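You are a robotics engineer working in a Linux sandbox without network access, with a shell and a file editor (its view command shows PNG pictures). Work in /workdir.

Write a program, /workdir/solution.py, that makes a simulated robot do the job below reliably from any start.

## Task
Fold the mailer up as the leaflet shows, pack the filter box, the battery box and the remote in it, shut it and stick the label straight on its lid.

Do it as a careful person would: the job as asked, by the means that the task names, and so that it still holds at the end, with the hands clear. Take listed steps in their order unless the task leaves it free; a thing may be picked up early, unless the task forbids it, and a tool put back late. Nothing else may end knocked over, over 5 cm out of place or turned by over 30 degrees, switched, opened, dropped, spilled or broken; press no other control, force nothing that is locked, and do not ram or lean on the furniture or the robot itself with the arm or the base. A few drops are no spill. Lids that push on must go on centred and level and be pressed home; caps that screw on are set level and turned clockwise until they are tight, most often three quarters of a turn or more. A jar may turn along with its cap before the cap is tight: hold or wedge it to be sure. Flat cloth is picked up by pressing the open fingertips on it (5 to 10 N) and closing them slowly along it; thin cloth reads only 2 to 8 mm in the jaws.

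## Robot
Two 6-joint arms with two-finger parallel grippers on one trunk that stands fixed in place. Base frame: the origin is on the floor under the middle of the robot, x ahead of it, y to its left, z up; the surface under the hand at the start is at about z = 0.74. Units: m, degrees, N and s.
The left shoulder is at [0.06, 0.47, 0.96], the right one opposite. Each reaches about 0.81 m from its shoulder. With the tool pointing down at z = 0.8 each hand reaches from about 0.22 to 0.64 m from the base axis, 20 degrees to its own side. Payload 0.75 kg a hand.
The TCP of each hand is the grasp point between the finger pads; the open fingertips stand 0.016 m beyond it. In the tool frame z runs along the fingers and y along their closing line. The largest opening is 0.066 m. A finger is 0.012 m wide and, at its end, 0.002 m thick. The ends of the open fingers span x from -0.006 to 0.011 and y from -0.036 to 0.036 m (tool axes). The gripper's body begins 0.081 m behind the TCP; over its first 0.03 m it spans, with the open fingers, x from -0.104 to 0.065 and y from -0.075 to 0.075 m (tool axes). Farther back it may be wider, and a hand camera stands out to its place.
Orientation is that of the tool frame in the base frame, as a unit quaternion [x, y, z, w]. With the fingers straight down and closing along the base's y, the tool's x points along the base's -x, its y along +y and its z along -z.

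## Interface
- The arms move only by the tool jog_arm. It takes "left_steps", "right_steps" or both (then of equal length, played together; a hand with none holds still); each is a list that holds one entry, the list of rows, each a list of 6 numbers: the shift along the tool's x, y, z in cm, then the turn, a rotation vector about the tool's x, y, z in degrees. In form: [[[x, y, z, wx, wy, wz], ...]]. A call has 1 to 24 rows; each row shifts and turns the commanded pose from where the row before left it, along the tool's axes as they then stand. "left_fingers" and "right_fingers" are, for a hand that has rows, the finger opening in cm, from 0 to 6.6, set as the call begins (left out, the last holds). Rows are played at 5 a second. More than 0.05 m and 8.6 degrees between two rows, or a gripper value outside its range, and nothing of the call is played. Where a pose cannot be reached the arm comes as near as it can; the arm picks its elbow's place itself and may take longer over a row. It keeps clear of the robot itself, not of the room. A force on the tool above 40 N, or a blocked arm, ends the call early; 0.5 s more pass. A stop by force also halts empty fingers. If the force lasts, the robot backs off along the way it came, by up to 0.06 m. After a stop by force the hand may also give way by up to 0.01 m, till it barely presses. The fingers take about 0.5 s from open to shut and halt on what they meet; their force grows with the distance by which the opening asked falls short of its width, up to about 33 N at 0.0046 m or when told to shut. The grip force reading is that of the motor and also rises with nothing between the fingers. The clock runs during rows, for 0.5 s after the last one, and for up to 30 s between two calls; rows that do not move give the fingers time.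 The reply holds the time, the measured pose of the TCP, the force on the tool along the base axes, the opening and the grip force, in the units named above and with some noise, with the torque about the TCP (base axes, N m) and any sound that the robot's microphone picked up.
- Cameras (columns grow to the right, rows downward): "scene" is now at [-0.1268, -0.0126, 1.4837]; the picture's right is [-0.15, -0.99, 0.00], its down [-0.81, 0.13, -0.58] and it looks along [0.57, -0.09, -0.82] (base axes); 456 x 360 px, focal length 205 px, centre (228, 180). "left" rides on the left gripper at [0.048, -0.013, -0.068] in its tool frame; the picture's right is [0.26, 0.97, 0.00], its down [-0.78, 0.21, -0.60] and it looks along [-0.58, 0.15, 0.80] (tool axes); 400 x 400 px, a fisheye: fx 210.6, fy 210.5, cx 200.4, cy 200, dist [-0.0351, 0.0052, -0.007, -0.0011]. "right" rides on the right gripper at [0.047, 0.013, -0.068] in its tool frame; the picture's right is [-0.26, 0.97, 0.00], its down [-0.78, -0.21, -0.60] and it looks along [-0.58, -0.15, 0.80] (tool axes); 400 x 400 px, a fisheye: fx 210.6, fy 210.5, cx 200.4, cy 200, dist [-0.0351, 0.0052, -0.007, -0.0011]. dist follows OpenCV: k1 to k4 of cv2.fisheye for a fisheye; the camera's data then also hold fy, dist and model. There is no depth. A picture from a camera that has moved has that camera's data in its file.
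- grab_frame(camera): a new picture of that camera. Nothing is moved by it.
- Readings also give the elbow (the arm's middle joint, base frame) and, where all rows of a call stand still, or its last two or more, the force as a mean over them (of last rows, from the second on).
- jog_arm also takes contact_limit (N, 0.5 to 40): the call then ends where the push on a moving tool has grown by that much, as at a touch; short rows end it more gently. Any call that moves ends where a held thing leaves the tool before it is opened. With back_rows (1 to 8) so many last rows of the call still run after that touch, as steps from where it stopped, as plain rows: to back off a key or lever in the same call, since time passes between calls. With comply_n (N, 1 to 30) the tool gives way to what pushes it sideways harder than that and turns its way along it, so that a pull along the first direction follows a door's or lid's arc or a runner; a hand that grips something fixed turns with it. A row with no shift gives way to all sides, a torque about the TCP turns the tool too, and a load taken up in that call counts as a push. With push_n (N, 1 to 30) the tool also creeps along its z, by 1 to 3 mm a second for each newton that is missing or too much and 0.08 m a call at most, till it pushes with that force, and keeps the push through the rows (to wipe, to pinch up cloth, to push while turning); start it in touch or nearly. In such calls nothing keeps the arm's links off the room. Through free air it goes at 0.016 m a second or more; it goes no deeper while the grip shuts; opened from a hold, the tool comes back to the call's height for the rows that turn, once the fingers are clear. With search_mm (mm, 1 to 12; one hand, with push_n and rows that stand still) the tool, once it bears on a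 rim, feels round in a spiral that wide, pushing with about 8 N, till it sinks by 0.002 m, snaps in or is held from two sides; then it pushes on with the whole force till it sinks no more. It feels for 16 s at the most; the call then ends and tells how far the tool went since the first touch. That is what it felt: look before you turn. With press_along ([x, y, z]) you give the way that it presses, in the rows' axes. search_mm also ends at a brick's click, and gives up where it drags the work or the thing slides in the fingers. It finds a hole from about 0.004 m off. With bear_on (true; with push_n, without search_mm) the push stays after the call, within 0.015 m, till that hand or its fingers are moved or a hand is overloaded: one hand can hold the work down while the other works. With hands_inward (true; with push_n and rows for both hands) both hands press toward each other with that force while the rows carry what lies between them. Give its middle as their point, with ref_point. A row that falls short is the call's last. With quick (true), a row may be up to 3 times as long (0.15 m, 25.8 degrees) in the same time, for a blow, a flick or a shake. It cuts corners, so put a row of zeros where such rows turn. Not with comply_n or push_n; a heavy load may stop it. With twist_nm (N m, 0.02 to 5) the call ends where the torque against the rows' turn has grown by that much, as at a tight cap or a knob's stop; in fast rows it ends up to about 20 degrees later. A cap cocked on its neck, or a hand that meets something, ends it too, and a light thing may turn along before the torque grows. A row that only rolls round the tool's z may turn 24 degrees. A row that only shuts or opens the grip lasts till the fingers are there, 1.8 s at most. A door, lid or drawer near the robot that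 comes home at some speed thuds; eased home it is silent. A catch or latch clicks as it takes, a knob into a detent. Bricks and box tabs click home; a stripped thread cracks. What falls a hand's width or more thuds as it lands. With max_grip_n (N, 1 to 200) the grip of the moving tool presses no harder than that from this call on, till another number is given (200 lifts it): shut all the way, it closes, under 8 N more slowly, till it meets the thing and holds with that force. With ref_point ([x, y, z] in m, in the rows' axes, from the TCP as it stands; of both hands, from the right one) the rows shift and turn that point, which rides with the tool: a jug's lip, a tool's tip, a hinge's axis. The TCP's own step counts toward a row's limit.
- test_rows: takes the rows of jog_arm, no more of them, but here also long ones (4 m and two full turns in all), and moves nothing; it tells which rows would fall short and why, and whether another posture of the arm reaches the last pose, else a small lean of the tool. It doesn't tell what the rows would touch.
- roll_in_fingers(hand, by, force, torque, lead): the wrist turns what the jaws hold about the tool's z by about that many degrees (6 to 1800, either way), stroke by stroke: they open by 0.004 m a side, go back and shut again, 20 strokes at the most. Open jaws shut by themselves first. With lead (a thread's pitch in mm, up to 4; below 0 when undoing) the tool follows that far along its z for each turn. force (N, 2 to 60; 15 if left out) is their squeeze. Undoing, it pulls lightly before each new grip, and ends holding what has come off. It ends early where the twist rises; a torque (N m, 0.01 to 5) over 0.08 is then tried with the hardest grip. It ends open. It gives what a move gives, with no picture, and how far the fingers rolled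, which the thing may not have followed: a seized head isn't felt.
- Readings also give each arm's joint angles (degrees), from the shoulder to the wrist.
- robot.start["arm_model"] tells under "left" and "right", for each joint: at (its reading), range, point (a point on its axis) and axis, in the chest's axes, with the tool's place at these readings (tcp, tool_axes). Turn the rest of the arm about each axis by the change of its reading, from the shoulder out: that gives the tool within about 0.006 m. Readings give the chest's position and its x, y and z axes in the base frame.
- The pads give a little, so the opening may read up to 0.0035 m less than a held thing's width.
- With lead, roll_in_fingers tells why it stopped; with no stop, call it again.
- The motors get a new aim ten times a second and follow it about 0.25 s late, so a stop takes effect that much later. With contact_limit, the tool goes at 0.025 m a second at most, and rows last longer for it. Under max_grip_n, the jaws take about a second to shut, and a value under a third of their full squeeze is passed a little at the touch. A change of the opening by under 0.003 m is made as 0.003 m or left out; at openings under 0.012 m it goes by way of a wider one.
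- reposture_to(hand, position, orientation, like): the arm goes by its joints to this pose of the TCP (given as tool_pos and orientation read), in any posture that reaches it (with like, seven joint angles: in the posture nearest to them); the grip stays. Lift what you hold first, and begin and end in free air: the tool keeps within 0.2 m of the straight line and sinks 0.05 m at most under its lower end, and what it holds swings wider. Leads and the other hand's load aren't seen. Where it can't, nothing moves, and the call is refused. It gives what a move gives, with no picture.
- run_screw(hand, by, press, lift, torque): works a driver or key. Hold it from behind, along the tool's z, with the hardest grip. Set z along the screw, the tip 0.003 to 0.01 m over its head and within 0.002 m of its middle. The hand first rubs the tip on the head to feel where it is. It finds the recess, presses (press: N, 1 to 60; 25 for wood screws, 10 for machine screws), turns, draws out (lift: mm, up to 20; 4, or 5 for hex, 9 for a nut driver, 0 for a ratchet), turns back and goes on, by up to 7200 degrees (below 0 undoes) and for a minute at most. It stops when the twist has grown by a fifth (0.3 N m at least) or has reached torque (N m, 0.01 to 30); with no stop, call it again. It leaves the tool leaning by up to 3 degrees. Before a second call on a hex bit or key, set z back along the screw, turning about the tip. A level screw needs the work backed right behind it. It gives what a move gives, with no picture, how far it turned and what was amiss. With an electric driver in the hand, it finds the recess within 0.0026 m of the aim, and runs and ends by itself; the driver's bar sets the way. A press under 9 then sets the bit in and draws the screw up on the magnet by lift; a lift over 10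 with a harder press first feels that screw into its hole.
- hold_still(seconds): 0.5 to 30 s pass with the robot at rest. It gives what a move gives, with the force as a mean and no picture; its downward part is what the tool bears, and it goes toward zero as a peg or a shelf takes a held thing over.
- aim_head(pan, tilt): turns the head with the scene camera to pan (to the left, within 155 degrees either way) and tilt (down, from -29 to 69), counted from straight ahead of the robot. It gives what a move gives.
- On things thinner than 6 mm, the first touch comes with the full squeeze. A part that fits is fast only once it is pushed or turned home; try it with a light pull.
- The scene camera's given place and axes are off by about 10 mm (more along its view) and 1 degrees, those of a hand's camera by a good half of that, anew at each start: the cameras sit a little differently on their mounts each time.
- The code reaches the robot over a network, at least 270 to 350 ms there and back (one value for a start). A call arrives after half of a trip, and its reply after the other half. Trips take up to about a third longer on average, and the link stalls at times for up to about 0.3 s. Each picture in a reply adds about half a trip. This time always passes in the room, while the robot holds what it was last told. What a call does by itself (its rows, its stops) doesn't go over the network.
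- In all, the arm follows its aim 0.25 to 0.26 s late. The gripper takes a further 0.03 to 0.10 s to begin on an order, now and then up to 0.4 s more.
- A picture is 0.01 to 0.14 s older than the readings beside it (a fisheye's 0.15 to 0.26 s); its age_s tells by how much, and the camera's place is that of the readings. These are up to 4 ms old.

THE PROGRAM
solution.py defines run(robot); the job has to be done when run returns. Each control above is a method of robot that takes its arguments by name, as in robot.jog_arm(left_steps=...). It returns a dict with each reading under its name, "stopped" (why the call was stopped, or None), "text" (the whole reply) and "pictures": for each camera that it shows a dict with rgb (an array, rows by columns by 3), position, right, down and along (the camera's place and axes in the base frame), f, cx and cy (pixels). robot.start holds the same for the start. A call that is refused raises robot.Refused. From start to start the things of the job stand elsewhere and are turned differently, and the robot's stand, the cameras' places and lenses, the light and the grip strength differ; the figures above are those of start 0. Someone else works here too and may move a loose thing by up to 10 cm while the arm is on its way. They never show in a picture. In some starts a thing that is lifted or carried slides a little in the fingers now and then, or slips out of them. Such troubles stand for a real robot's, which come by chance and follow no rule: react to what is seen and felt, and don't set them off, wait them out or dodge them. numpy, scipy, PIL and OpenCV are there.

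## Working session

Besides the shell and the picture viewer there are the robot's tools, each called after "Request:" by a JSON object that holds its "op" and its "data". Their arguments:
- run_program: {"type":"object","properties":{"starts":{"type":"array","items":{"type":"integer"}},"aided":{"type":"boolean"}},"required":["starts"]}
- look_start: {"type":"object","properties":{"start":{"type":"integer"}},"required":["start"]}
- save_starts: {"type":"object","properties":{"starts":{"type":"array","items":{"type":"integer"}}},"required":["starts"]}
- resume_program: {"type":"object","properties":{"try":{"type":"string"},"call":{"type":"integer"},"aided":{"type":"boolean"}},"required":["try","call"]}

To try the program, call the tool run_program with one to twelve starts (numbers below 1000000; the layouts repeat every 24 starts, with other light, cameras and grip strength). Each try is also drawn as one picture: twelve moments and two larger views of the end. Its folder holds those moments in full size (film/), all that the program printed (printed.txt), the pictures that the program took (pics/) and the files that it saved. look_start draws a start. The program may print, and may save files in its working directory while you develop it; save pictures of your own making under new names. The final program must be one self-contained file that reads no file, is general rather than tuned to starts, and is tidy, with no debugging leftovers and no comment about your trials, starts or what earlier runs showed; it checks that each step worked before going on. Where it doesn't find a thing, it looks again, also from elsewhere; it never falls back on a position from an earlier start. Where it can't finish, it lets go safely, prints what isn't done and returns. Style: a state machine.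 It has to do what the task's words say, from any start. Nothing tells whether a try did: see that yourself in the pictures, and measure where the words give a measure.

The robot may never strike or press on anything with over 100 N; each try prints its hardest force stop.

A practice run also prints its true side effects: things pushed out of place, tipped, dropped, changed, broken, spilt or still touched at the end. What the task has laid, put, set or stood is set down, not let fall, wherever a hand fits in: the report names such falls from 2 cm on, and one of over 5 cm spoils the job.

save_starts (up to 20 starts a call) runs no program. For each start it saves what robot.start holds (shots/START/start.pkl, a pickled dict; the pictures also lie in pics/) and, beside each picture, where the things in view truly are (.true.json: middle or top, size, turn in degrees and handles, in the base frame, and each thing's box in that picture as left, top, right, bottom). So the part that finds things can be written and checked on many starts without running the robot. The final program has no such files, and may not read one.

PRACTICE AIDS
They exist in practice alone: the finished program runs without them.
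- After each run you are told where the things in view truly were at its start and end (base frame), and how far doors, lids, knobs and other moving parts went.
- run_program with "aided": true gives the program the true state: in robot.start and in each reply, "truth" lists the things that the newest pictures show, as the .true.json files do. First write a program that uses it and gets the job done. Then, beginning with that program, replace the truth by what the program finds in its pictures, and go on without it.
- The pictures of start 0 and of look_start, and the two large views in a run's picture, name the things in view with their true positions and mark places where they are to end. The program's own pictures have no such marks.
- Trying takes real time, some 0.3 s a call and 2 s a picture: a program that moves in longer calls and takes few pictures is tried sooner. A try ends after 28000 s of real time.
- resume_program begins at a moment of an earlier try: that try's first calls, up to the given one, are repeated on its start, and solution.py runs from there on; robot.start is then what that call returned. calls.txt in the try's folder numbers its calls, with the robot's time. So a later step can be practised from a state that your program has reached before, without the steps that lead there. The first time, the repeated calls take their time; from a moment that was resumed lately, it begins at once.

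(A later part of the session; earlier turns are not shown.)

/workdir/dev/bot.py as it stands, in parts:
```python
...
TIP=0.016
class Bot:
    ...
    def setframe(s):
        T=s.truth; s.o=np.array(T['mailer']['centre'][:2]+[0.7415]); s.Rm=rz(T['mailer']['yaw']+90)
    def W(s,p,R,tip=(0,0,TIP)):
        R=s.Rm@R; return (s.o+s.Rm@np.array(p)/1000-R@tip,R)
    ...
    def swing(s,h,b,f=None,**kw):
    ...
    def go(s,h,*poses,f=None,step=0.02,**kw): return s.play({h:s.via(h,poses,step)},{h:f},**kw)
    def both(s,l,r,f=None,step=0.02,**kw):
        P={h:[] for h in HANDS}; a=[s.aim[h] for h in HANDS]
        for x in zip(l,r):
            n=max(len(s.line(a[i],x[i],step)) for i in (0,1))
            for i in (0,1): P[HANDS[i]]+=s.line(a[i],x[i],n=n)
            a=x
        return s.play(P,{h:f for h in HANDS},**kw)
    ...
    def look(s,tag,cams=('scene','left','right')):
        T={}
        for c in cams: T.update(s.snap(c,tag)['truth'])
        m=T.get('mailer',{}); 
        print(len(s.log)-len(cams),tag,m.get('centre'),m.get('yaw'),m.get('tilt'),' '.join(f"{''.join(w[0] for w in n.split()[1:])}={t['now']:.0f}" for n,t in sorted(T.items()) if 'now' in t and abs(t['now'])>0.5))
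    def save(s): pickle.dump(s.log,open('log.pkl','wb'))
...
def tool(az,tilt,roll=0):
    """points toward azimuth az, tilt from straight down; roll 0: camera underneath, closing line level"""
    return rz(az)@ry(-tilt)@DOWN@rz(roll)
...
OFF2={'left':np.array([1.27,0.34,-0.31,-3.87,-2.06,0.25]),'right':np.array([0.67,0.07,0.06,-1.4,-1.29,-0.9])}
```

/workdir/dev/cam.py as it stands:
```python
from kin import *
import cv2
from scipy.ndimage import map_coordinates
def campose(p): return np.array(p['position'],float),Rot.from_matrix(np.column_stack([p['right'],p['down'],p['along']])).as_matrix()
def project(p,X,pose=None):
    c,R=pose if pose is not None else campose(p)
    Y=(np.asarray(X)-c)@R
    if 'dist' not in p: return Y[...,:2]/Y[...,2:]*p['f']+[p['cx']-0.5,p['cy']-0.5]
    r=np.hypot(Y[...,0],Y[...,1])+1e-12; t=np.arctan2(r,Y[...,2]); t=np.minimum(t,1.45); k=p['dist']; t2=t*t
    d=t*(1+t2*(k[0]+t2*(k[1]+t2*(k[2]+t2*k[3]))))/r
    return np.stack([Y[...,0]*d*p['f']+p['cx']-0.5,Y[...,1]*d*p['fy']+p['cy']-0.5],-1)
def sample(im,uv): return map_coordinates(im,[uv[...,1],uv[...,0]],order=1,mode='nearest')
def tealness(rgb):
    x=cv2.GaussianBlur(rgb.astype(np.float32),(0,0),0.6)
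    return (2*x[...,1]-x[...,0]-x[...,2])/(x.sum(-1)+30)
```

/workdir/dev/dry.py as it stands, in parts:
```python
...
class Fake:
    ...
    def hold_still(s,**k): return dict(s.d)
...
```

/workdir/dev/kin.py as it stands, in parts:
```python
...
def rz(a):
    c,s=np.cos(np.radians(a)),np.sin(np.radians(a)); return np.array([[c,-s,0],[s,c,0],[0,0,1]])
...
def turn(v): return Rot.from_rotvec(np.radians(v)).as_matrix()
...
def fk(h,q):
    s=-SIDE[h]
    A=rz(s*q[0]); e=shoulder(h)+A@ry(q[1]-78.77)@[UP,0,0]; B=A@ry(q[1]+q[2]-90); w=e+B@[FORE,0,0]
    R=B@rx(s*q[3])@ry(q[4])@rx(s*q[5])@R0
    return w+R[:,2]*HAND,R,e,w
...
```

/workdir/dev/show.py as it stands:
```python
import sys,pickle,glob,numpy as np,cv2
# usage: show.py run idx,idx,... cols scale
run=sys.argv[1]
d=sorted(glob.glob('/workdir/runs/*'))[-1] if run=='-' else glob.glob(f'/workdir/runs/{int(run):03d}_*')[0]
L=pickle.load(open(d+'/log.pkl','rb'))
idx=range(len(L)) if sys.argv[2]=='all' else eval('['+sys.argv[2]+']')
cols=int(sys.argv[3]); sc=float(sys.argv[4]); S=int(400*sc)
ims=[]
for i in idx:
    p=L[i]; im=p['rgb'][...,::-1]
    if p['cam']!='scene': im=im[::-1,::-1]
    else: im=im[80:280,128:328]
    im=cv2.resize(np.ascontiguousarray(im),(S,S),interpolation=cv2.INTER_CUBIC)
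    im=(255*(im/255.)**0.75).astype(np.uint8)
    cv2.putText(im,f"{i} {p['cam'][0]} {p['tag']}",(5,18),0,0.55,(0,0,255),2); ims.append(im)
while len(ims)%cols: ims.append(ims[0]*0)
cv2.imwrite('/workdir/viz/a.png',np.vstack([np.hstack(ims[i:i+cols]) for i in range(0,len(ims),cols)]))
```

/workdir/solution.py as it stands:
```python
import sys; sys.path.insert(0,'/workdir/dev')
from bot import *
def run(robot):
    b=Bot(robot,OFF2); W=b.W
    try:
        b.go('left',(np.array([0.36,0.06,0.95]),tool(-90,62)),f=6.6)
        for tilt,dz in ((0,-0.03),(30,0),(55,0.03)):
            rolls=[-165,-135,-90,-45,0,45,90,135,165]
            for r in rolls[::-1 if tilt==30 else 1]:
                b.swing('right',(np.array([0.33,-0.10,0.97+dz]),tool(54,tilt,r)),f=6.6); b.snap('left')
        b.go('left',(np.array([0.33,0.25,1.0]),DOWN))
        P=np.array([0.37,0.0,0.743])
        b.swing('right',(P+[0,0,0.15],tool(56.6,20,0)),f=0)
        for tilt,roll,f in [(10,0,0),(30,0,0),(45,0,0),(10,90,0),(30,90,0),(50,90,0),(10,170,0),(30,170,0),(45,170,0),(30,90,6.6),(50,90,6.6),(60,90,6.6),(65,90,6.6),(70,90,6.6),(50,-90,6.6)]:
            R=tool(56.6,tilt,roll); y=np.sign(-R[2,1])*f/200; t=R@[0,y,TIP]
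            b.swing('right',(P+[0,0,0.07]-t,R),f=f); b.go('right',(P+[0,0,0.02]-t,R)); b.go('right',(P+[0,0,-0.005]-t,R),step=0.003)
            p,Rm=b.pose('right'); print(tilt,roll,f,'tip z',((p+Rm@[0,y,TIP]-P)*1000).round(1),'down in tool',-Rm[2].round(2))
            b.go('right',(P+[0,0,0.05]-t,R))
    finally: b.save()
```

View /workdir/viz/a.png

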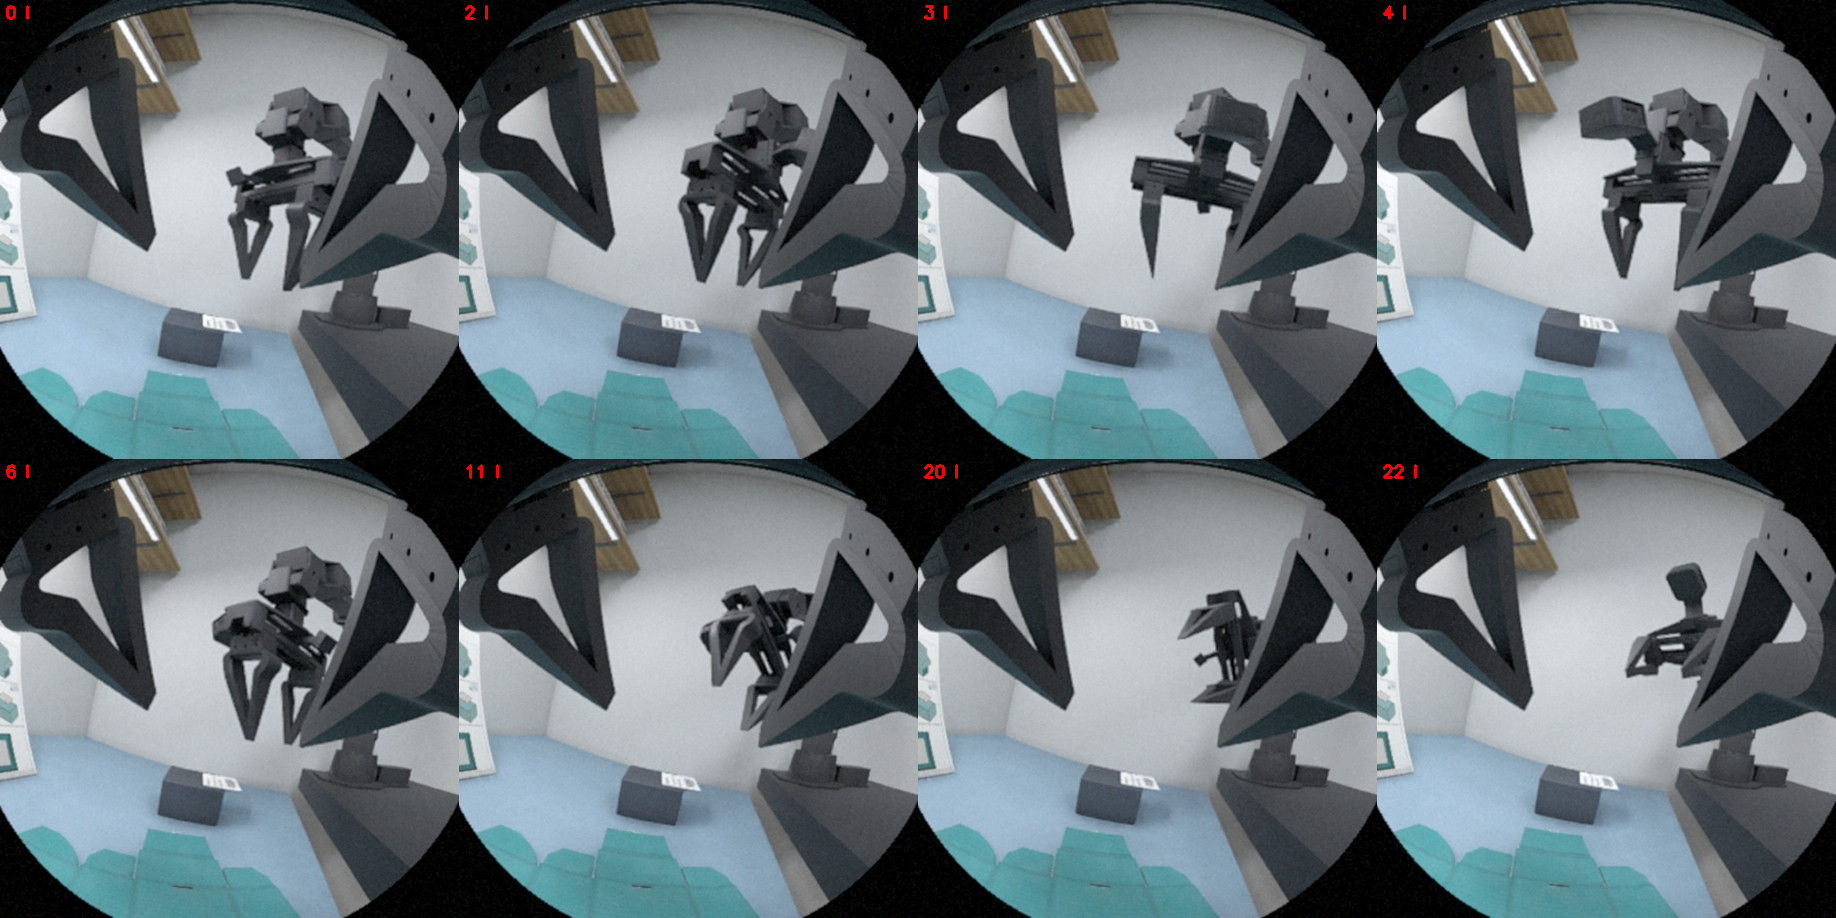

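```bash
cd /workdir/dev
cat > carve.py <<'EOF'
from cam import *
from bot import *
L=pickle.load(open('/workdir/runs/010_start2/log.pkl','rb'))
mx=np.array([2.4,-2.91,-3.6,-0.52,0.32,0.96])
gx,gy,gz=np.meshgrid(np.arange(-130,90,1.5),np.arange(-90,90,1.5),np.arange(-190,30,1.5),indexing='ij'); X=np.stack([gx,gy,gz],-1).reshape(-1,3)/1000
cnt=np.zeros(len(X),np.int8)
for p in L:
    s=p['state']; c,R=campose(p); tp=np.array(s['left_tool_pos']); Rt=Rot.from_quat(s['left_orientation']).as_matrix()
    t2,R2,_,_=fk('left',np.delete(s['left_joint angles'],2)+OFF2['left']); ps=(t2+R2@(Rt.T@(c-tp)+mx[:3]/1000),R2@turn(mx[3:])@Rt.T@R)
    a,B,_,_=fk('right',np.delete(s['right_joint angles'],2)+OFF2['right'])
    i=np.where(cnt<2)[0]; uv=np.clip(project(p,X[i]@B.T+a,ps).round().astype(int),0,399); V=p['rgb'].mean(-1)
    cnt[i]+=V[uv[:,1],uv[:,0]]>120
O=(cnt<2).reshape(gx.shape)
for k in range(O.shape[2]-1,-1,-5):
    m=O[:,:,k]
    if m.any():
        x=gx[:,:,k][m];y=gy[:,:,k][m]; f=abs(y)>30
        print(gz[0,0,k],'x',x.min(),x.max(),'y',y.min(),y.max(),'outer x',(x[f].min(),x[f].max()) if f.any() else '')
im=np.hstack([255-np.clip(O.sum(1).T*12,0,255),255-np.clip(O.sum(0).T*12,0,255),255-np.clip(O.sum(2)*8,0,255)]).astype(np.uint8)
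cv2.imwrite('/workdir/viz/a.png',cv2.resize(im,None,fx=3,fy=3))
EOF
python3 carve.py | sed 's/np.float64//g'
```

```text
6.5 x 0.5 5.0 y -40.5 40.5 outer x ((0.5), (5.0))
-1.0 x -4.0 9.5 y -45.0 45.0 outer x ((-4.0), (9.5))
-8.5 x -8.5 12.5 y -48.0 49.5 outer x ((-8.5), (12.5))
-16.0 x -13.0 14.0 y -52.5 52.5 outer x ((-13.0), (14.0))
-23.5 x -17.5 15.5 y -55.5 52.5 outer x ((-17.5), (15.5))
-31.0 x -20.5 17.0 y -58.5 58.5 outer x ((-20.5), (17.0))
-38.5 x -23.5 24.5 y -61.5 61.5 outer x ((-23.5), (24.5))
-46.0 x -26.5 27.5 y -63.0 64.5 outer x ((-26.5), (27.5))
-53.5 x -28.0 29.0 y -64.5 63.0 outer x ((-28.0), (29.0))
-61.0 x -26.5 27.5 y -70.5 66.0 outer x ((-26.5), (27.5))
-68.5 x -23.5 24.5 y -75.0 75.0 outer x ((-23.5), (24.5))
-76.0 x -26.5 59.0 y -78.0 78.0 outer x ((-22.0), (23.0))
-83.5 x -35.5 62.0 y -81.0 79.5 outer x ((-23.5), (23.0))
-91.0 x -83.5 56.0 y -81.0 79.5 outer x ((-29.5), (26.0))
-98.5 x -106.0 33.5 y -78.0 78.0 outer x ((-31.0), (26.0))
-106.0 x -113.5 30.5 y -75.0 73.5 outer x ((-26.5), (20.0))
-113.5 x -116.5 27.5 y -70.5 63.0 outer x ((-25.0), (21.5))
-121.0 x -115.0 26.0 y -51.0 49.5 outer x ((-28.0), (26.0))
-128.5 x -110.5 41.0 y -49.5 25.5 outer x ((14.0), (15.5))
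-136.0 x -106.0 41.0 y -30.0 27.0 outer x 
-143.5 x -100.0 41.0 y -31.5 33.0 outer x ((-77.5), (-29.5))
-151.0 x -95.5 38.0 y -43.5 42.0 outer x ((-92.5), (24.5))
-158.5 x -44.5 33.5 y -43.5 43.5 outer x ((-32.5), (27.5))
-166.0 x -44.5 33.5 y -39.0 39.0 outer x ((-22.0), (21.5))
-173.5 x -46.0 36.5 y -37.5 39.0 outer x ((-22.0), (20.0))
-181.0 x -40.0 33.5 y -34.5 33.0 outer x ((-14.5), (17.0))
-188.5 x -35.5 32.0 y -30.0 30.0 outer x 
```

View /workdir/viz/a.png

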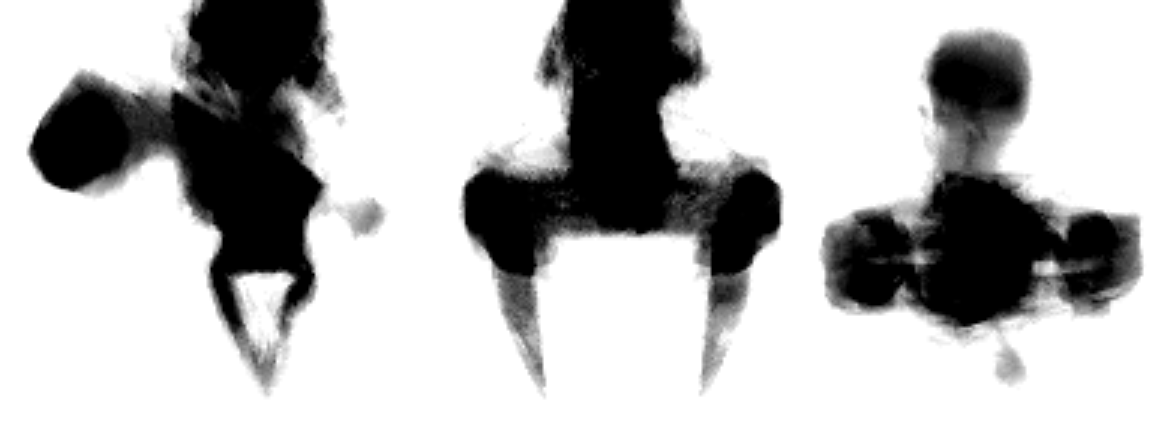

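```bash
cd /workdir
cat > solution.py <<'EOF'
import sys; sys.path.insert(0,'/workdir/dev')
from bot import *
def run(robot):
    b=Bot(robot,OFF2); W=b.W
    try:
        L=tool(-90,30,90); R=tool(70,30,-90)
        b.swing('left',W([0,75,60],L),f=0); b.swing('right',W([0,-75,60],R),f=0)
        b.both([W([0,75,10],L)],[W([0,-75,10],R)]); b.both([W([0,75,-1],L)],[W([0,-75,-1],R)],step=0.004,quiet=False)
        o0=b.o.copy(); l=[];r=[]
        for t in np.linspace(0,1,8)[1:]:
            b.o=o0+(np.array([0.39,0,0.7415])-o0)*t; b.Rm=rz(21*(1-t)); l.append(W([0,75,-1],L)); r.append(W([0,-75,-1],R))
        b.both(l,r,step=0.005,quiet=False)
        b.go('right',W([0,-100,60],R)); b.look('dragged'); b.setframe()
        b.go('left',W([0,75,15],L),W([20,60,15],L),W([20,60,-6],L),step=0.008)
        # ear by spatula
        S=tool(90,50,-90); t=(0.003,0.033,TIP); print(S[2])
        b.swing('right',W([-76,-145,25],S,t),f=6.6); b.go('right',W([-76,-142,-1],S,t),step=0.006,quiet=False)
        b.go('right',W([-76,-130,-1],S,t),step=0.003,quiet=False); b.look('push')
        b.go('right',W([-76,-126,0],S,t),step=0.003,quiet=False); b.look('push2')
        b.go('right',W([-76,-122,8],S,t),step=0.003,quiet=False); b.look('lift')
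        t=(0.003,0,TIP); S=tool(90,30,-90)
        b.go('right',W([-76,-160,40],S,t),f=6.6); b.look('rel')
        b.go('right',W([-76,-145,20],S,t),f=0); b.go('right',W([-76,-142,-1],S,t),step=0.006)
        b.go('right',W([-76,-129,-1],S,t),W([-76,-125,8],S,t),step=0.003,quiet=False); b.look('lift')
        for a in (45,90,120,150):
            b.go('right',*[W([-76,-85-30*np.cos(np.radians(u)),30*np.sin(np.radians(u))],S,t) for u in range(30,a+1,15)],step=0.006); b.look(f'ear{a}',['right'])
            b.go('right',*[W([-76,-85-30*np.cos(np.radians(u)),30*np.sin(np.radians(u))],S,t) for u in range(a,14,-15)],step=0.01); b.look('rel',['right'])
        robot.hold_still(seconds=20); b.look('wait',['right'])
        b.go('right',W([-76,-140,80],S,t))
        S=tool(0,0,-90); t=(0.003,0.033,TIP)
        b.swing('right',W([-125,-40,80],S,t),f=6.6); b.go('right',W([-125,-40,15],S,t)); b.go('right',W([-124,-40,-2],S,t),step=0.005,quiet=False)
        b.go('right',W([-111,-40,-1.5],S,t),step=0.003,quiet=False); b.look('push')
        b.go('right',W([-108,-40,10],S,t),step=0.003,quiet=False); b.look('lift')
        for a in (45,90,120,150):
            b.go('right',*[W([-51.5-42*np.cos(np.radians(u)),-40,42*np.sin(np.radians(u))],S,t) for u in range(15,a+1,15)],step=0.006); b.look(f'fw{a}',['right','left'])
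            b.go('right',*[W([-51.5-42*np.cos(np.radians(u)),-40,42*np.sin(np.radians(u))],S,t) for u in range(a,29,-15)],W([-125,-40,15],S,t),step=0.01); b.look('rel',['right','left'])
    finally: b.save()
EOF
python3 dev/dry.py 2; head -5 /tmp/dry.txt; grep '^\[' /tmp/dry.txt
```

```text
['dry.py:26', 'solution.py:8', 'bot.py:88', 'bot.py:35'] Exception('limit right [  43.733   38.364   98.756   47.15    30.062 -176.165]')
```

```bash
cd /workdir; sed -i 's/L=tool(-90,30,90); R=tool(70,30,-90)/L=tool(-80,30,-90); R=tool(70,30,90)/; s/tool(90,50,-90); t=(0.003,0.033,TIP)/tool(90,50,90); t=(0.003,-0.033,TIP)/; s/tool(90,30,-90)/tool(90,30,90)/' solution.py; python3 dev/dry.py 2
```

```text
dry ok
```

Request:
{"op": "run_program", "data": {"starts": [2], "aided": true}}

```text
start 2: the program ran to its end; ended at 157 s after 91 calls; force stops 0; side effects: spares mailer is still touched; picture: runs/011_start2/film.png
truly, at the start (base frame, m): mailer middle [0.347, 0.01, 0.741], turned -69.0 degrees; filter box middle [0.444, 0.343, 0.756], turned 108.0 degrees; mailer inside top [0.351, 0.011, 0.743], turned -69.0 degrees; battery box middle [0.368, 0.319, 0.756], turned 115.0 degrees; remote middle [0.518, 0.367, 0.756], turned 102.0 degrees; label middle [0.389, -0.322, 0.815], turned -76.0 degrees; order board middle [0.449, 0.345, 0.744], turned 108.0 degrees; mailer left lid wing middle [0.465, 0.162, 0.741], turned to 0.0 degrees (shut 90.0, open 0.0); mailer left back ear middle [0.385, 0.139, 0.741], turned to 0.0 degrees (shut 90.0, open 0.0); mailer front wall middle [0.27, -0.02, 0.741], turned to 0.0 degrees (shut 90.0, open 0.0); mailer left inner wall middle [0.28, 0.186, 0.741], turned to -0.0 degrees (shut 90.0, open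 0.0); mailer left front ear middle [0.233, 0.081, 0.741], turned to -0.0 degrees (shut 90.0, open 0.0); mailer left wall top middle [0.292, 0.154, 0.741], turned to -0.0 degrees (shut 90.0, open 0.0); mailer right front ear middle [0.309, -0.12, 0.741], turned to -0.0 degrees (shut 90.0, open 0.0); mailer left outer wall middle [0.304, 0.122, 0.741], turned to -0.0 degrees (shut 90.0, open 0.0); mailer right outer wall middle [0.39, -0.102, 0.741], turned to -0.0 degrees (shut 90.0, open 0.0)
truly, at the end (base frame, m): mailer middle [0.39, -0.003, 0.741], turned -89.0 degrees; filter box middle [0.444, 0.343, 0.756], turned 108.0 degrees; mailer inside top [0.394, -0.003, 0.743], turned -89.0 degrees; battery box middle [0.368, 0.319, 0.756], turned 115.0 degrees; remote middle [0.518, 0.367, 0.756], turned 102.0 degrees; label middle [0.389, -0.322, 0.815], turned -76.0 degrees; mailer front wall middle [0.307, -0.004, 0.742], turned to 0.0 degrees (shut 90.0, open 0.0); mailer left outer wall middle [0.389, 0.117, 0.742], turned to 0.0 degrees (shut 90.0, open 0.0); mailer right front ear middle [0.309, -0.111, 0.742], turned to 0.0 degrees (shut 90.0, open 0.0); mailer left back ear middle [0.47, 0.105, 0.742], turned to 0.0 degrees (shut 90.0, open 0.0); mailer left wall top middle [0.388, 0.152, 0.742], turned to -0.0 degrees (shut 90.0, open 0.0); mailer back wall middle [0.473, -0.002, 0.741], turned to 0.0 degrees (shut 90.0, open 0.0); mailer left front ear middle [0.307, 0.104, 0.742], turned to 0.0 degrees (shut 90.0, open 0.0); mailer left inner wall middle [0.388, 0.186, 0.742], turned to -0.0 degrees (shut 90.0, open 0.0); mailer right outer wall middle [0.391, -0.123, 0.741], turned to -0.0 degrees (shut 90.0, open 0.0); mailer right wall top middle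 [0.391, -0.158, 0.741], turned to 0.0 degrees (shut 90.0, open 0.0)
truly, parts that move: mailer left lid wing turns from 90 (shut) to 0 (open) degrees: 0 at the start, 0 to 0 on the way, 0 at the end; mailer left back ear turns from 90 (shut) to 0 (open) degrees: 0 at the start, 0 to 0 on the way, 0 at the end; mailer front wall turns from 90 (shut) to 0 (open) degrees: 0 at the start, 0 to 0 on the way, 0 at the end; mailer left inner wall turns from 90 (shut) to 0 (open) degrees: -0 at the start, -0 to -0 on the way, -0 at the end; mailer left front ear turns from 90 (shut) to 0 (open) degrees: -0 at the start, -0 to -0 on the way, 0 at the end; mailer left wall top turns from 90 (shut) to 0 (open) degrees: -0 at the start, -0 to -0 on the way, -0 at the end; mailer right front ear turns from 90 (shut) to 0 (open) degrees: -0 at the start, -0 to -0 on the way, 0 at the end; mailer left outer wall turns from 90 (shut) to 0 (open) degrees: -0 at the start, -0 to -0 on the way, 0 at the end
t14.6 l tip [ 0.8 73.1  2.4] err [ 0.7 -1.8  3.4] q [ 54.  31. 118.  60.   4.  30.] F [-5.1, 7.4, 9.9] gap 0.0
t14.6 r tip [  0.1 -74.4   2.1] err [0.1 0.6 3.1] q [43. 39. 98. 50. 31.  3.] F [-9.5, -10.2, 11.1] gap 0.0
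t19.9 l tip [-0.7 72.9  2.2] err [-0.7 -2.   3.1] q [ 42.  38. 102.  55.  25.   8.] F [-12.0, 7.4, 8.6] gap 0.0
t19.9 r tip [  0.9 -74.3   2. ] err [0.8 0.7 3. ] q [ 44.  37. 105.  51.  17.  20.] F [11.3, 9.1, -7.0] gap 0.0
0 dragged [0.388, -0.001, 0.741] -85.0 0 
[-0.     0.766 -0.643]
t31.3 r tip [ -74.3 -121.4   25.7] err [-1.3 -0.7  1.4] q [ 32.  32. 124.  97.  45. -58.] F [-10.6, -10.1, 13.6] gap 0.0658
t33.0 r tip [ -71.5 -111.    25.6] err [ 1.4 -2.3  1.3] q [ 33.  33. 123.  98.  44. -57.] F [-7.9, -11.4, 11.5] gap 0.0658
3 push [0.389, -0.003, 0.741] -88.0 0 
t35.8 r tip [ -70.5 -107.6   25.4] err [ 2.4 -2.8  0.2] q [ 34.  33. 122.  98.  43. -56.] F [-6.3, -12.4, 7.1] gap 0.0658
6 push2 [0.389, -0.002, 0.741] -89.0 0 
t38.8 r tip [ -73.  -101.4   32.4] err [ 0.  -0.6 -0.9] q [ 35.  32. 122.  97.  43. -54.] F [-1.9, -2.2, -7.5] gap 0.0661
9 lift [0.389, -0.002, 0.741] -89.0 0 
12 rel [0.389, -0.002, 0.741] -89.0 0 
t49.5 r tip [ -73.9 -125.5    7.4] err [-0.8 -0.6 -0.7] q [ 39.  30. 118.  64.  29. -20.] F [-1.2, -1.2, -8.1] gap 0.0
15 lift [0.389, -0.002, 0.741] -90.0 0 
18 ear45 [0.389, -0.003, 0.741] -90.0 0 
19 rel [0.389, -0.003, 0.741] -90.0 0 
20 ear90 [0.389, -0.003, 0.741] -90.0 0 
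21 rel [0.389, -0.003, 0.741] -90.0 0 
22 ear120 [0.389, -0.003, 0.741] -90.0 0 
23 rel [0.389, -0.003, 0.741] -90.0 0 
24 ear150 [0.389, -0.003, 0.741] -90.0 0 
25 rel [0.389, -0.003, 0.741] -90.0 0 
26 wait [0.389, -0.003, 0.741] -90.0 0 
t109.0 r tip [-91.4 -37.5   1.9] err [-0.4 -0.5  3.9] q [ 60.  43.  84.   1.  54. -34.] F [-7.9, -12.4, 10.5] gap 0.0655
t111.0 r tip [-82.8 -34.4   1.8] err [-4.8  2.5  3.3] q [ 59.  44.  82.   2.  55. -34.] F [-12.9, -16.6, 8.7] gap 0.0653
27 push [0.39, -0.003, 0.741] -89.0 0 
t114.2 r tip [-73.9 -37.8  10.4] err [ 1.1 -0.8  0.4] q [ 58.  43.  81.   1.  57. -36.] F [-0.3, 0.9, -9.2] gap 0.0658
30 lift [0.39, -0.003, 0.741] -89.0 0 
33 fw45 [0.39, -0.003, 0.741] -89.0 0 
35 rel [0.39, -0.003, 0.741] -89.0 0 
37 fw90 [0.39, -0.003, 0.741] -89.0 0 
39 rel [0.39, -0.003, 0.741] -89.0 0 
41 fw120 [0.39, -0.003, 0.741] -89.0 0 
43 rel [0.39, -0.003, 0.741] -89.0 0 
45 fw150 [0.39, -0.003, 0.741] -89.0 0 
47 rel [0.39, -0.003, 0.741] -89.0 0
```

```bash
cd /workdir; python3 dev/show.py - "5,8,11,17,29,32" 3 1.3
```

```text
(no output)
```

View /workdir/viz/a.png

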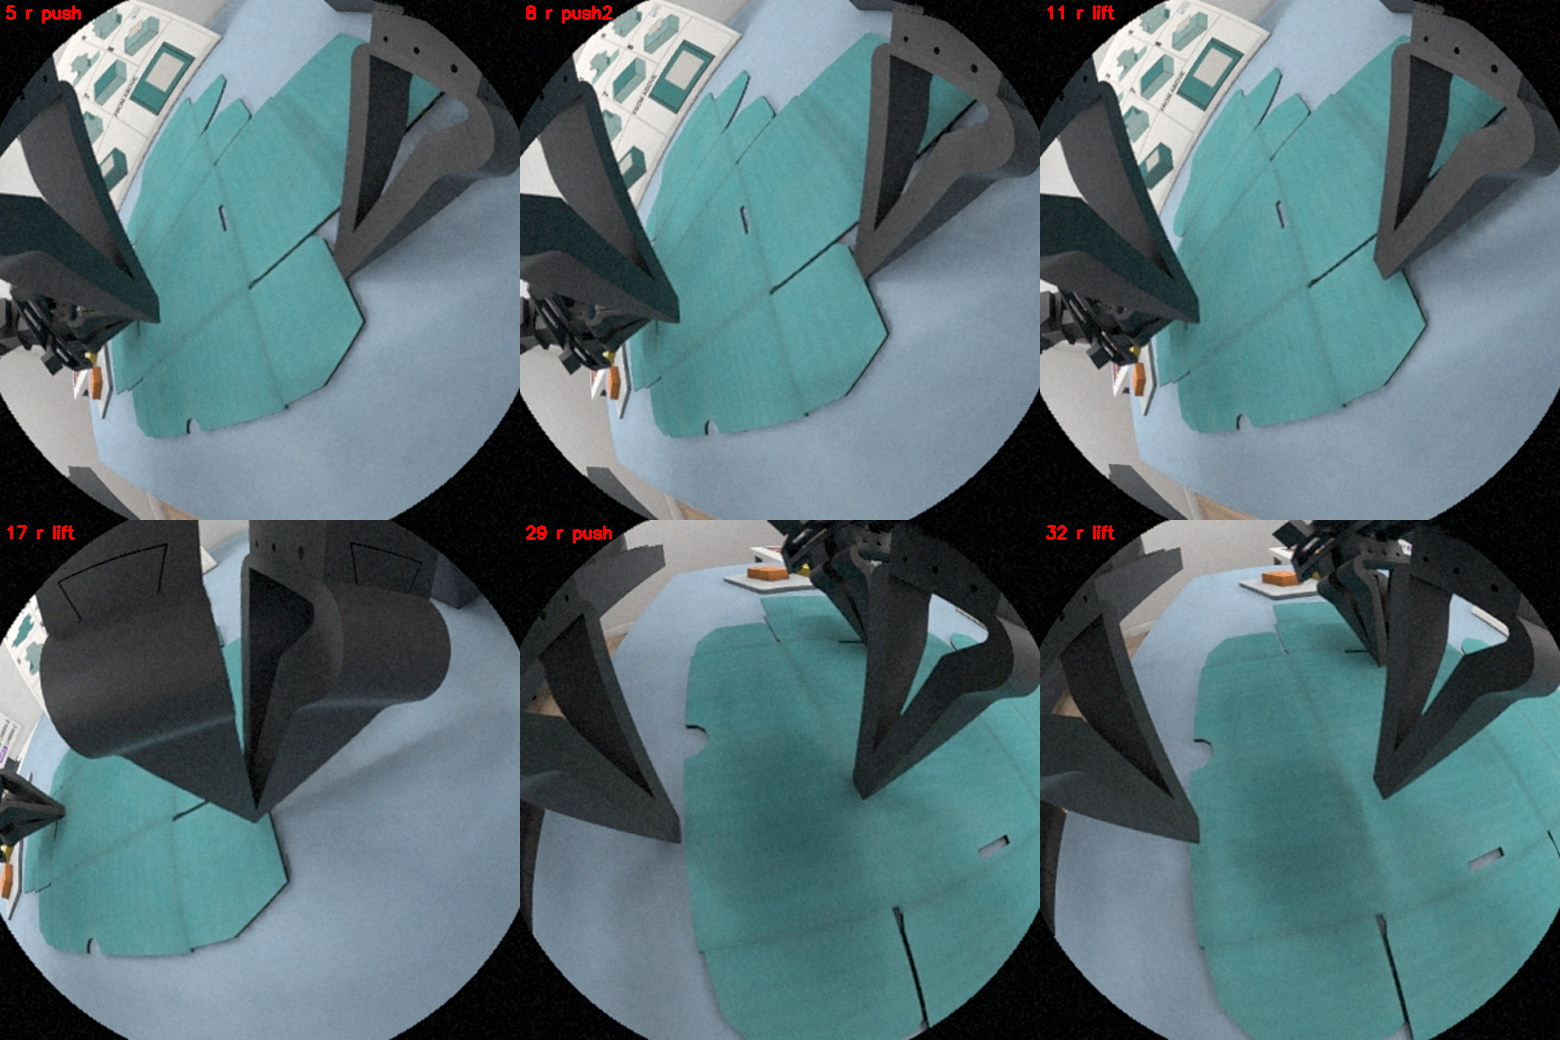

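```bash
cd /workdir; cat > solution.py <<'EOF'
import sys; sys.path.insert(0,'/workdir/dev')
from bot import *
def cs(u): return np.cos(np.radians(u))
def sn(u): return np.sin(np.radians(u))
def run(robot):
    b=Bot(robot,OFF2); W=b.W
    try:
        L=tool(-80,30,-90); R=tool(70,30,90)
        b.swing('left',W([0,75,60],L),f=0); b.swing('right',W([0,-75,60],R),f=0)
        b.both([W([0,75,10],L)],[W([0,-75,10],R)]); b.both([W([0,75,-2],L)],[W([0,-75,-2],R)],step=0.004)
        o0=b.o.copy(); l=[];r=[]
        for t in np.linspace(0,1,8)[1:]:
            b.o=o0+(np.array([0.39,0,0.7415])-o0)*t; b.Rm=rz(21*(1-t)); l.append(W([0,75,-2],L)); r.append(W([0,-75,-2],R))
        b.both(l,r,step=0.005)
        b.go('right',W([0,-100,60],R))
        b.go('left',W([0,75,15],L),W([-76,60,15],L),W([-76,60,-6],L),step=0.008); b.look('dragged'); b.setframe()
        S=tool(90,50,90); t=(0.003,-0.033,TIP)
        b.swing('right',W([-76,-145,25],S,t),f=6.6); b.go('right',W([-76,-142,0],S,t),step=0.006)
        b.go('right',W([-76,-130,0],S,t),step=0.003,quiet=False); b.look('push',['right'])
        b.go('right',W([-76,-127,1],S,t),step=0.003,quiet=False); b.look('push2',['right'])
        b.go('right',W([-76,-124,8],S,t),step=0.003,quiet=False); b.look('lift',['right'])
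        t=(0.003,0,TIP); S=tool(90,30,90)
        b.go('right',W([-76,-160,40],S,t),f=6.6); b.look('rel',['right'])
        b.go('right',W([-76,-145,20],S,t),f=0); b.go('right',W([-76,-142,-1],S,t),step=0.006)
        b.go('right',W([-76,-129,-1],S,t),W([-76,-125,8],S,t),step=0.003,quiet=False); b.look('lift',['right'])
        for a in (45,90,120,150):
            b.go('right',*[W([-76,-85-30*cs(u),30*sn(u)],S,t) for u in range(30,a+1,15)],step=0.006); b.look(f'ear{a}',['right'])
            b.go('right',*[W([-76,-85-30*cs(u),30*sn(u)],S,t) for u in range(a,14,-15)],step=0.01); b.look('rel',['right'])
        robot.hold_still(seconds=20); b.look('wait',['right'])
        b.go('right',W([-76,-140,80],S,t))
        b.go('left',W([-76,60,40],L)); L=tool(-100,35,0); t=(0.009,0,TIP)
        b.swing('left',W([0,60,40],L,t),f=6.6); b.go('left',W([0,60,-10],L,t),step=0.006,quiet=False); b.look('hold'); b.setframe()
        S=tool(20,10,-90); t=(0.003,0.0,TIP)
        b.swing('right',W([-125,-40,80],S,t),f=0); b.go('right',W([-125,-40,15],S,t)); b.go('right',W([-124,-40,-2],S,t),step=0.005,quiet=False)
        b.go('right',W([-112,-40,-1.5],S,t),step=0.003,quiet=False); b.look('push',['right'])
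        b.go('right',W([-108,-40,10],S,t),step=0.003,quiet=False); b.look('lift',['right'])
        for a in (45,90,120):
            b.go('right',*[W([-51.5-42*cs(u),-40,42*sn(u)],S,t) for u in range(15,a+1,15)],step=0.006); b.look(f'fw{a}',['right','left'])
            b.go('right',*[W([-51.5-42*cs(u),-40,42*sn(u)],S,t) for u in range(a,29,-15)],W([-125,-40,15],S,t),step=0.01); b.look('rel',['right','left'])
    finally: b.save()
EOF
python3 dev/dry.py 2
```

```text
dry ok
```

Request:
{"op": "run_program", "data": {"starts": [2], "aided": true}}

```text
start 2: the program ran to its end; ended at 153 s after 78 calls; force stops 0; side effects: spares mailer is still touched; picture: runs/012_start2/film.png
truly, at the start (base frame, m): mailer middle [0.347, 0.01, 0.741], turned -69.0 degrees; filter box middle [0.444, 0.343, 0.756], turned 108.0 degrees; mailer inside top [0.351, 0.011, 0.743], turned -69.0 degrees; battery box middle [0.368, 0.319, 0.756], turned 115.0 degrees; remote middle [0.518, 0.367, 0.756], turned 102.0 degrees; label middle [0.389, -0.322, 0.815], turned -76.0 degrees; order board middle [0.449, 0.345, 0.744], turned 108.0 degrees; mailer left lid wing middle [0.465, 0.162, 0.741], turned to 0.0 degrees (shut 90.0, open 0.0); mailer left back ear middle [0.385, 0.139, 0.741], turned to 0.0 degrees (shut 90.0, open 0.0); mailer front wall middle [0.27, -0.02, 0.741], turned to 0.0 degrees (shut 90.0, open 0.0); mailer left inner wall middle [0.28, 0.186, 0.741], turned to -0.0 degrees (shut 90.0, open 0.0); mailer left front ear middle [0.233, 0.081, 0.741], turned to -0.0 degrees (shut 90.0, open 0.0); mailer left wall top middle [0.292, 0.154, 0.741], turned to -0.0 degrees (shut 90.0, open 0.0); mailer right front ear middle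 [0.309, -0.12, 0.741], turned to -0.0 degrees (shut 90.0, open 0.0); mailer left outer wall middle [0.304, 0.122, 0.741], turned to -0.0 degrees (shut 90.0, open 0.0); mailer right outer wall middle [0.39, -0.102, 0.741], turned to -0.0 degrees (shut 90.0, open 0.0)
truly, at the end (base frame, m): mailer middle [0.398, 0.0, 0.741], turned -82.0 degrees; filter box middle [0.444, 0.343, 0.756], turned 108.0 degrees; mailer inside top [0.401, 0.001, 0.743], turned -82.0 degrees; battery box middle [0.368, 0.319, 0.756], turned 115.0 degrees; remote middle [0.518, 0.367, 0.756], turned 102.0 degrees; label middle [0.389, -0.322, 0.815], turned -76.0 degrees; mailer front wall middle [0.316, -0.011, 0.742], turned to 0.0 degrees (shut 90.0, open 0.0); mailer left outer wall middle [0.381, 0.119, 0.742], turned to 0.0 degrees (shut 90.0, open 0.0); mailer left front ear middle [0.302, 0.096, 0.742], turned to 0.0 degrees (shut 90.0, open 0.0); mailer right front ear middle [0.331, -0.117, 0.742], turned to 0.8 degrees (shut 90.0, open 0.0); mailer left back ear middle [0.464, 0.118, 0.742], turned to 0.0 degrees (shut 90.0, open 0.0); mailer back wall middle [0.48, 0.011, 0.742], turned to -0.0 degrees (shut 90.0, open 0.0); mailer left inner wall middle [0.372, 0.187, 0.742], turned to -0.0 degrees (shut 90.0, open 0.0); mailer right outer wall middle [0.414, -0.119, 0.742], turned to 0.0 degrees (shut 90.0, open 0.0); mailer left lid wing middle [0.547, 0.121, 0.742], turned to 0.0 degrees (shut 90.0, open 0.0); mailer right wall top middle [0.418, -0.153, 0.742], turned to -0.0 degrees (shut 90.0, open 0.0)
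truly, parts that move: mailer left lid wing turns from 90 (shut) to 0 (open) degrees: 0 at the start, 0 to 0 on the way, 0 at the end; mailer left back ear turns from 90 (shut) to 0 (open) degrees: 0 at the start, 0 to 0 on the way, 0 at the end; mailer front wall turns from 90 (shut) to 0 (open) degrees: 0 at the start, 0 to 0 on the way, 0 at the end; mailer left inner wall turns from 90 (shut) to 0 (open) degrees: -0 at the start, -0 to -0 on the way, -0 at the end; mailer left front ear turns from 90 (shut) to 0 (open) degrees: -0 at the start, -0 to -0 on the way, 0 at the end; mailer left wall top turns from 90 (shut) to 0 (open) degrees: -0 at the start, -0 to -0 on the way, -0 at the end; mailer right front ear turns from 90 (shut) to 0 (open) degrees: -0 at the start, -0 to 4.9 on the way, 0.8 at the end; mailer left outer wall turns from 90 (shut) to 0 (open) degrees: -0 at the start, -0 to -0 on the way, 0 at the end
0 dragged [0.391, -0.002, 0.742] -84.0 0 
t34.5 r tip [ -70.3 -114.    25.7] err [ 2.6 -5.3  0.4] q [ 32.  33. 122.  95.  44. -55.] F [-7.5, -13.0, 8.7] gap 0.0658
3 push [0.391, -0.002, 0.742] -84.0 0 
t36.4 r tip [ -69.6 -111.2   25.6] err [ 3.3 -5.3 -0.6] q [ 32.  33. 121.  94.  44. -55.] F [-5.7, -13.6, 2.4] gap 0.0661
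4 push2 [0.391, -0.002, 0.742] -84.0 0 
t38.6 r tip [ -68.3 -110.8   29.4] err [ 4.6 -7.9 -3.8] q [ 32.  33. 121.  94.  44. -53.] F [1.3, -10.7, -8.4] gap 0.0661
5 lift [0.391, -0.002, 0.742] -84.0 0 rfe=4
6 rel [0.391, -0.002, 0.742] -84.0 0 rfe=1
t47.5 r tip [ -72.7 -133.8    2.7] err [ 0.3 -8.6 -5.2] q [ 37.  30. 118.  62.  30. -20.] F [-0.3, -9.2, -9.2] gap 0.0
7 lift [0.392, -0.003, 0.742] -84.0 0 rfe=5
8 ear45 [0.394, 0.006, 0.742] -83.0 0 rfe=1
9 rel [0.394, 0.006, 0.742] -83.0 0 rfe=1
10 ear90 [0.394, 0.006, 0.742] -83.0 0 rfe=1
11 rel [0.394, 0.006, 0.742] -83.0 0 rfe=1
12 ear120 [0.394, 0.006, 0.742] -83.0 0 rfe=1
13 rel [0.394, 0.006, 0.742] -83.0 0 rfe=1
14 ear150 [0.394, 0.006, 0.742] -83.0 0 rfe=1
15 rel [0.394, 0.006, 0.742] -83.0 0 rfe=1
16 wait [0.394, 0.005, 0.742] -83.0 0 rfe=1
t108.5 l tip [ 1.6 49.6  7. ] err [ 2.9 -2.9 11.6] q [  40.   41.   96.   63.   35. -101.] F [-9.8, 10.7, 18.4] gap 0.0661
17 hold [0.396, 0.002, 0.741] -83.0 0 rfe=1
t120.4 r tip [-126.2  -38.4   -1.2] err [-1.1 -1.2  0.8] q [ 65.  37.  97.  -8.  40. -43.] F [-7.2, -12.2, 6.6] gap 0.0
t122.5 r tip [-117.   -36.5   -1.2] err [-3.9  0.7  0.4] q [ 64.  38.  96.  -8.  40. -44.] F [-10.2, -15.2, 4.4] gap 0.0
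20 push [0.397, 0.001, 0.741] -83.0 0 rfe=1
t124.9 r tip [-109.   -37.9   11.3] err [ 0.  -0.7  1.3] q [ 63.  37.  95.  -8.  42. -46.] F [-2.2, -2.6, -8.2] gap 0.0
21 lift [0.397, 0.001, 0.741] -82.0 0 rfe=1
22 fw45 [0.397, 0.001, 0.741] -82.0 0 rfe=1
24 rel [0.397, 0.001, 0.741] -82.0 0 rfe=1
26 fw90 [0.397, 0.001, 0.741] -82.0 0 rfe=1
28 rel [0.397, 0.001, 0.741] -82.0 0 rfe=1
30 fw120 [0.397, 0.0, 0.741] -82.0 0 rfe=1
32 rel [0.398, 0.0, 0.741] -82.0 0 rfe=1
```

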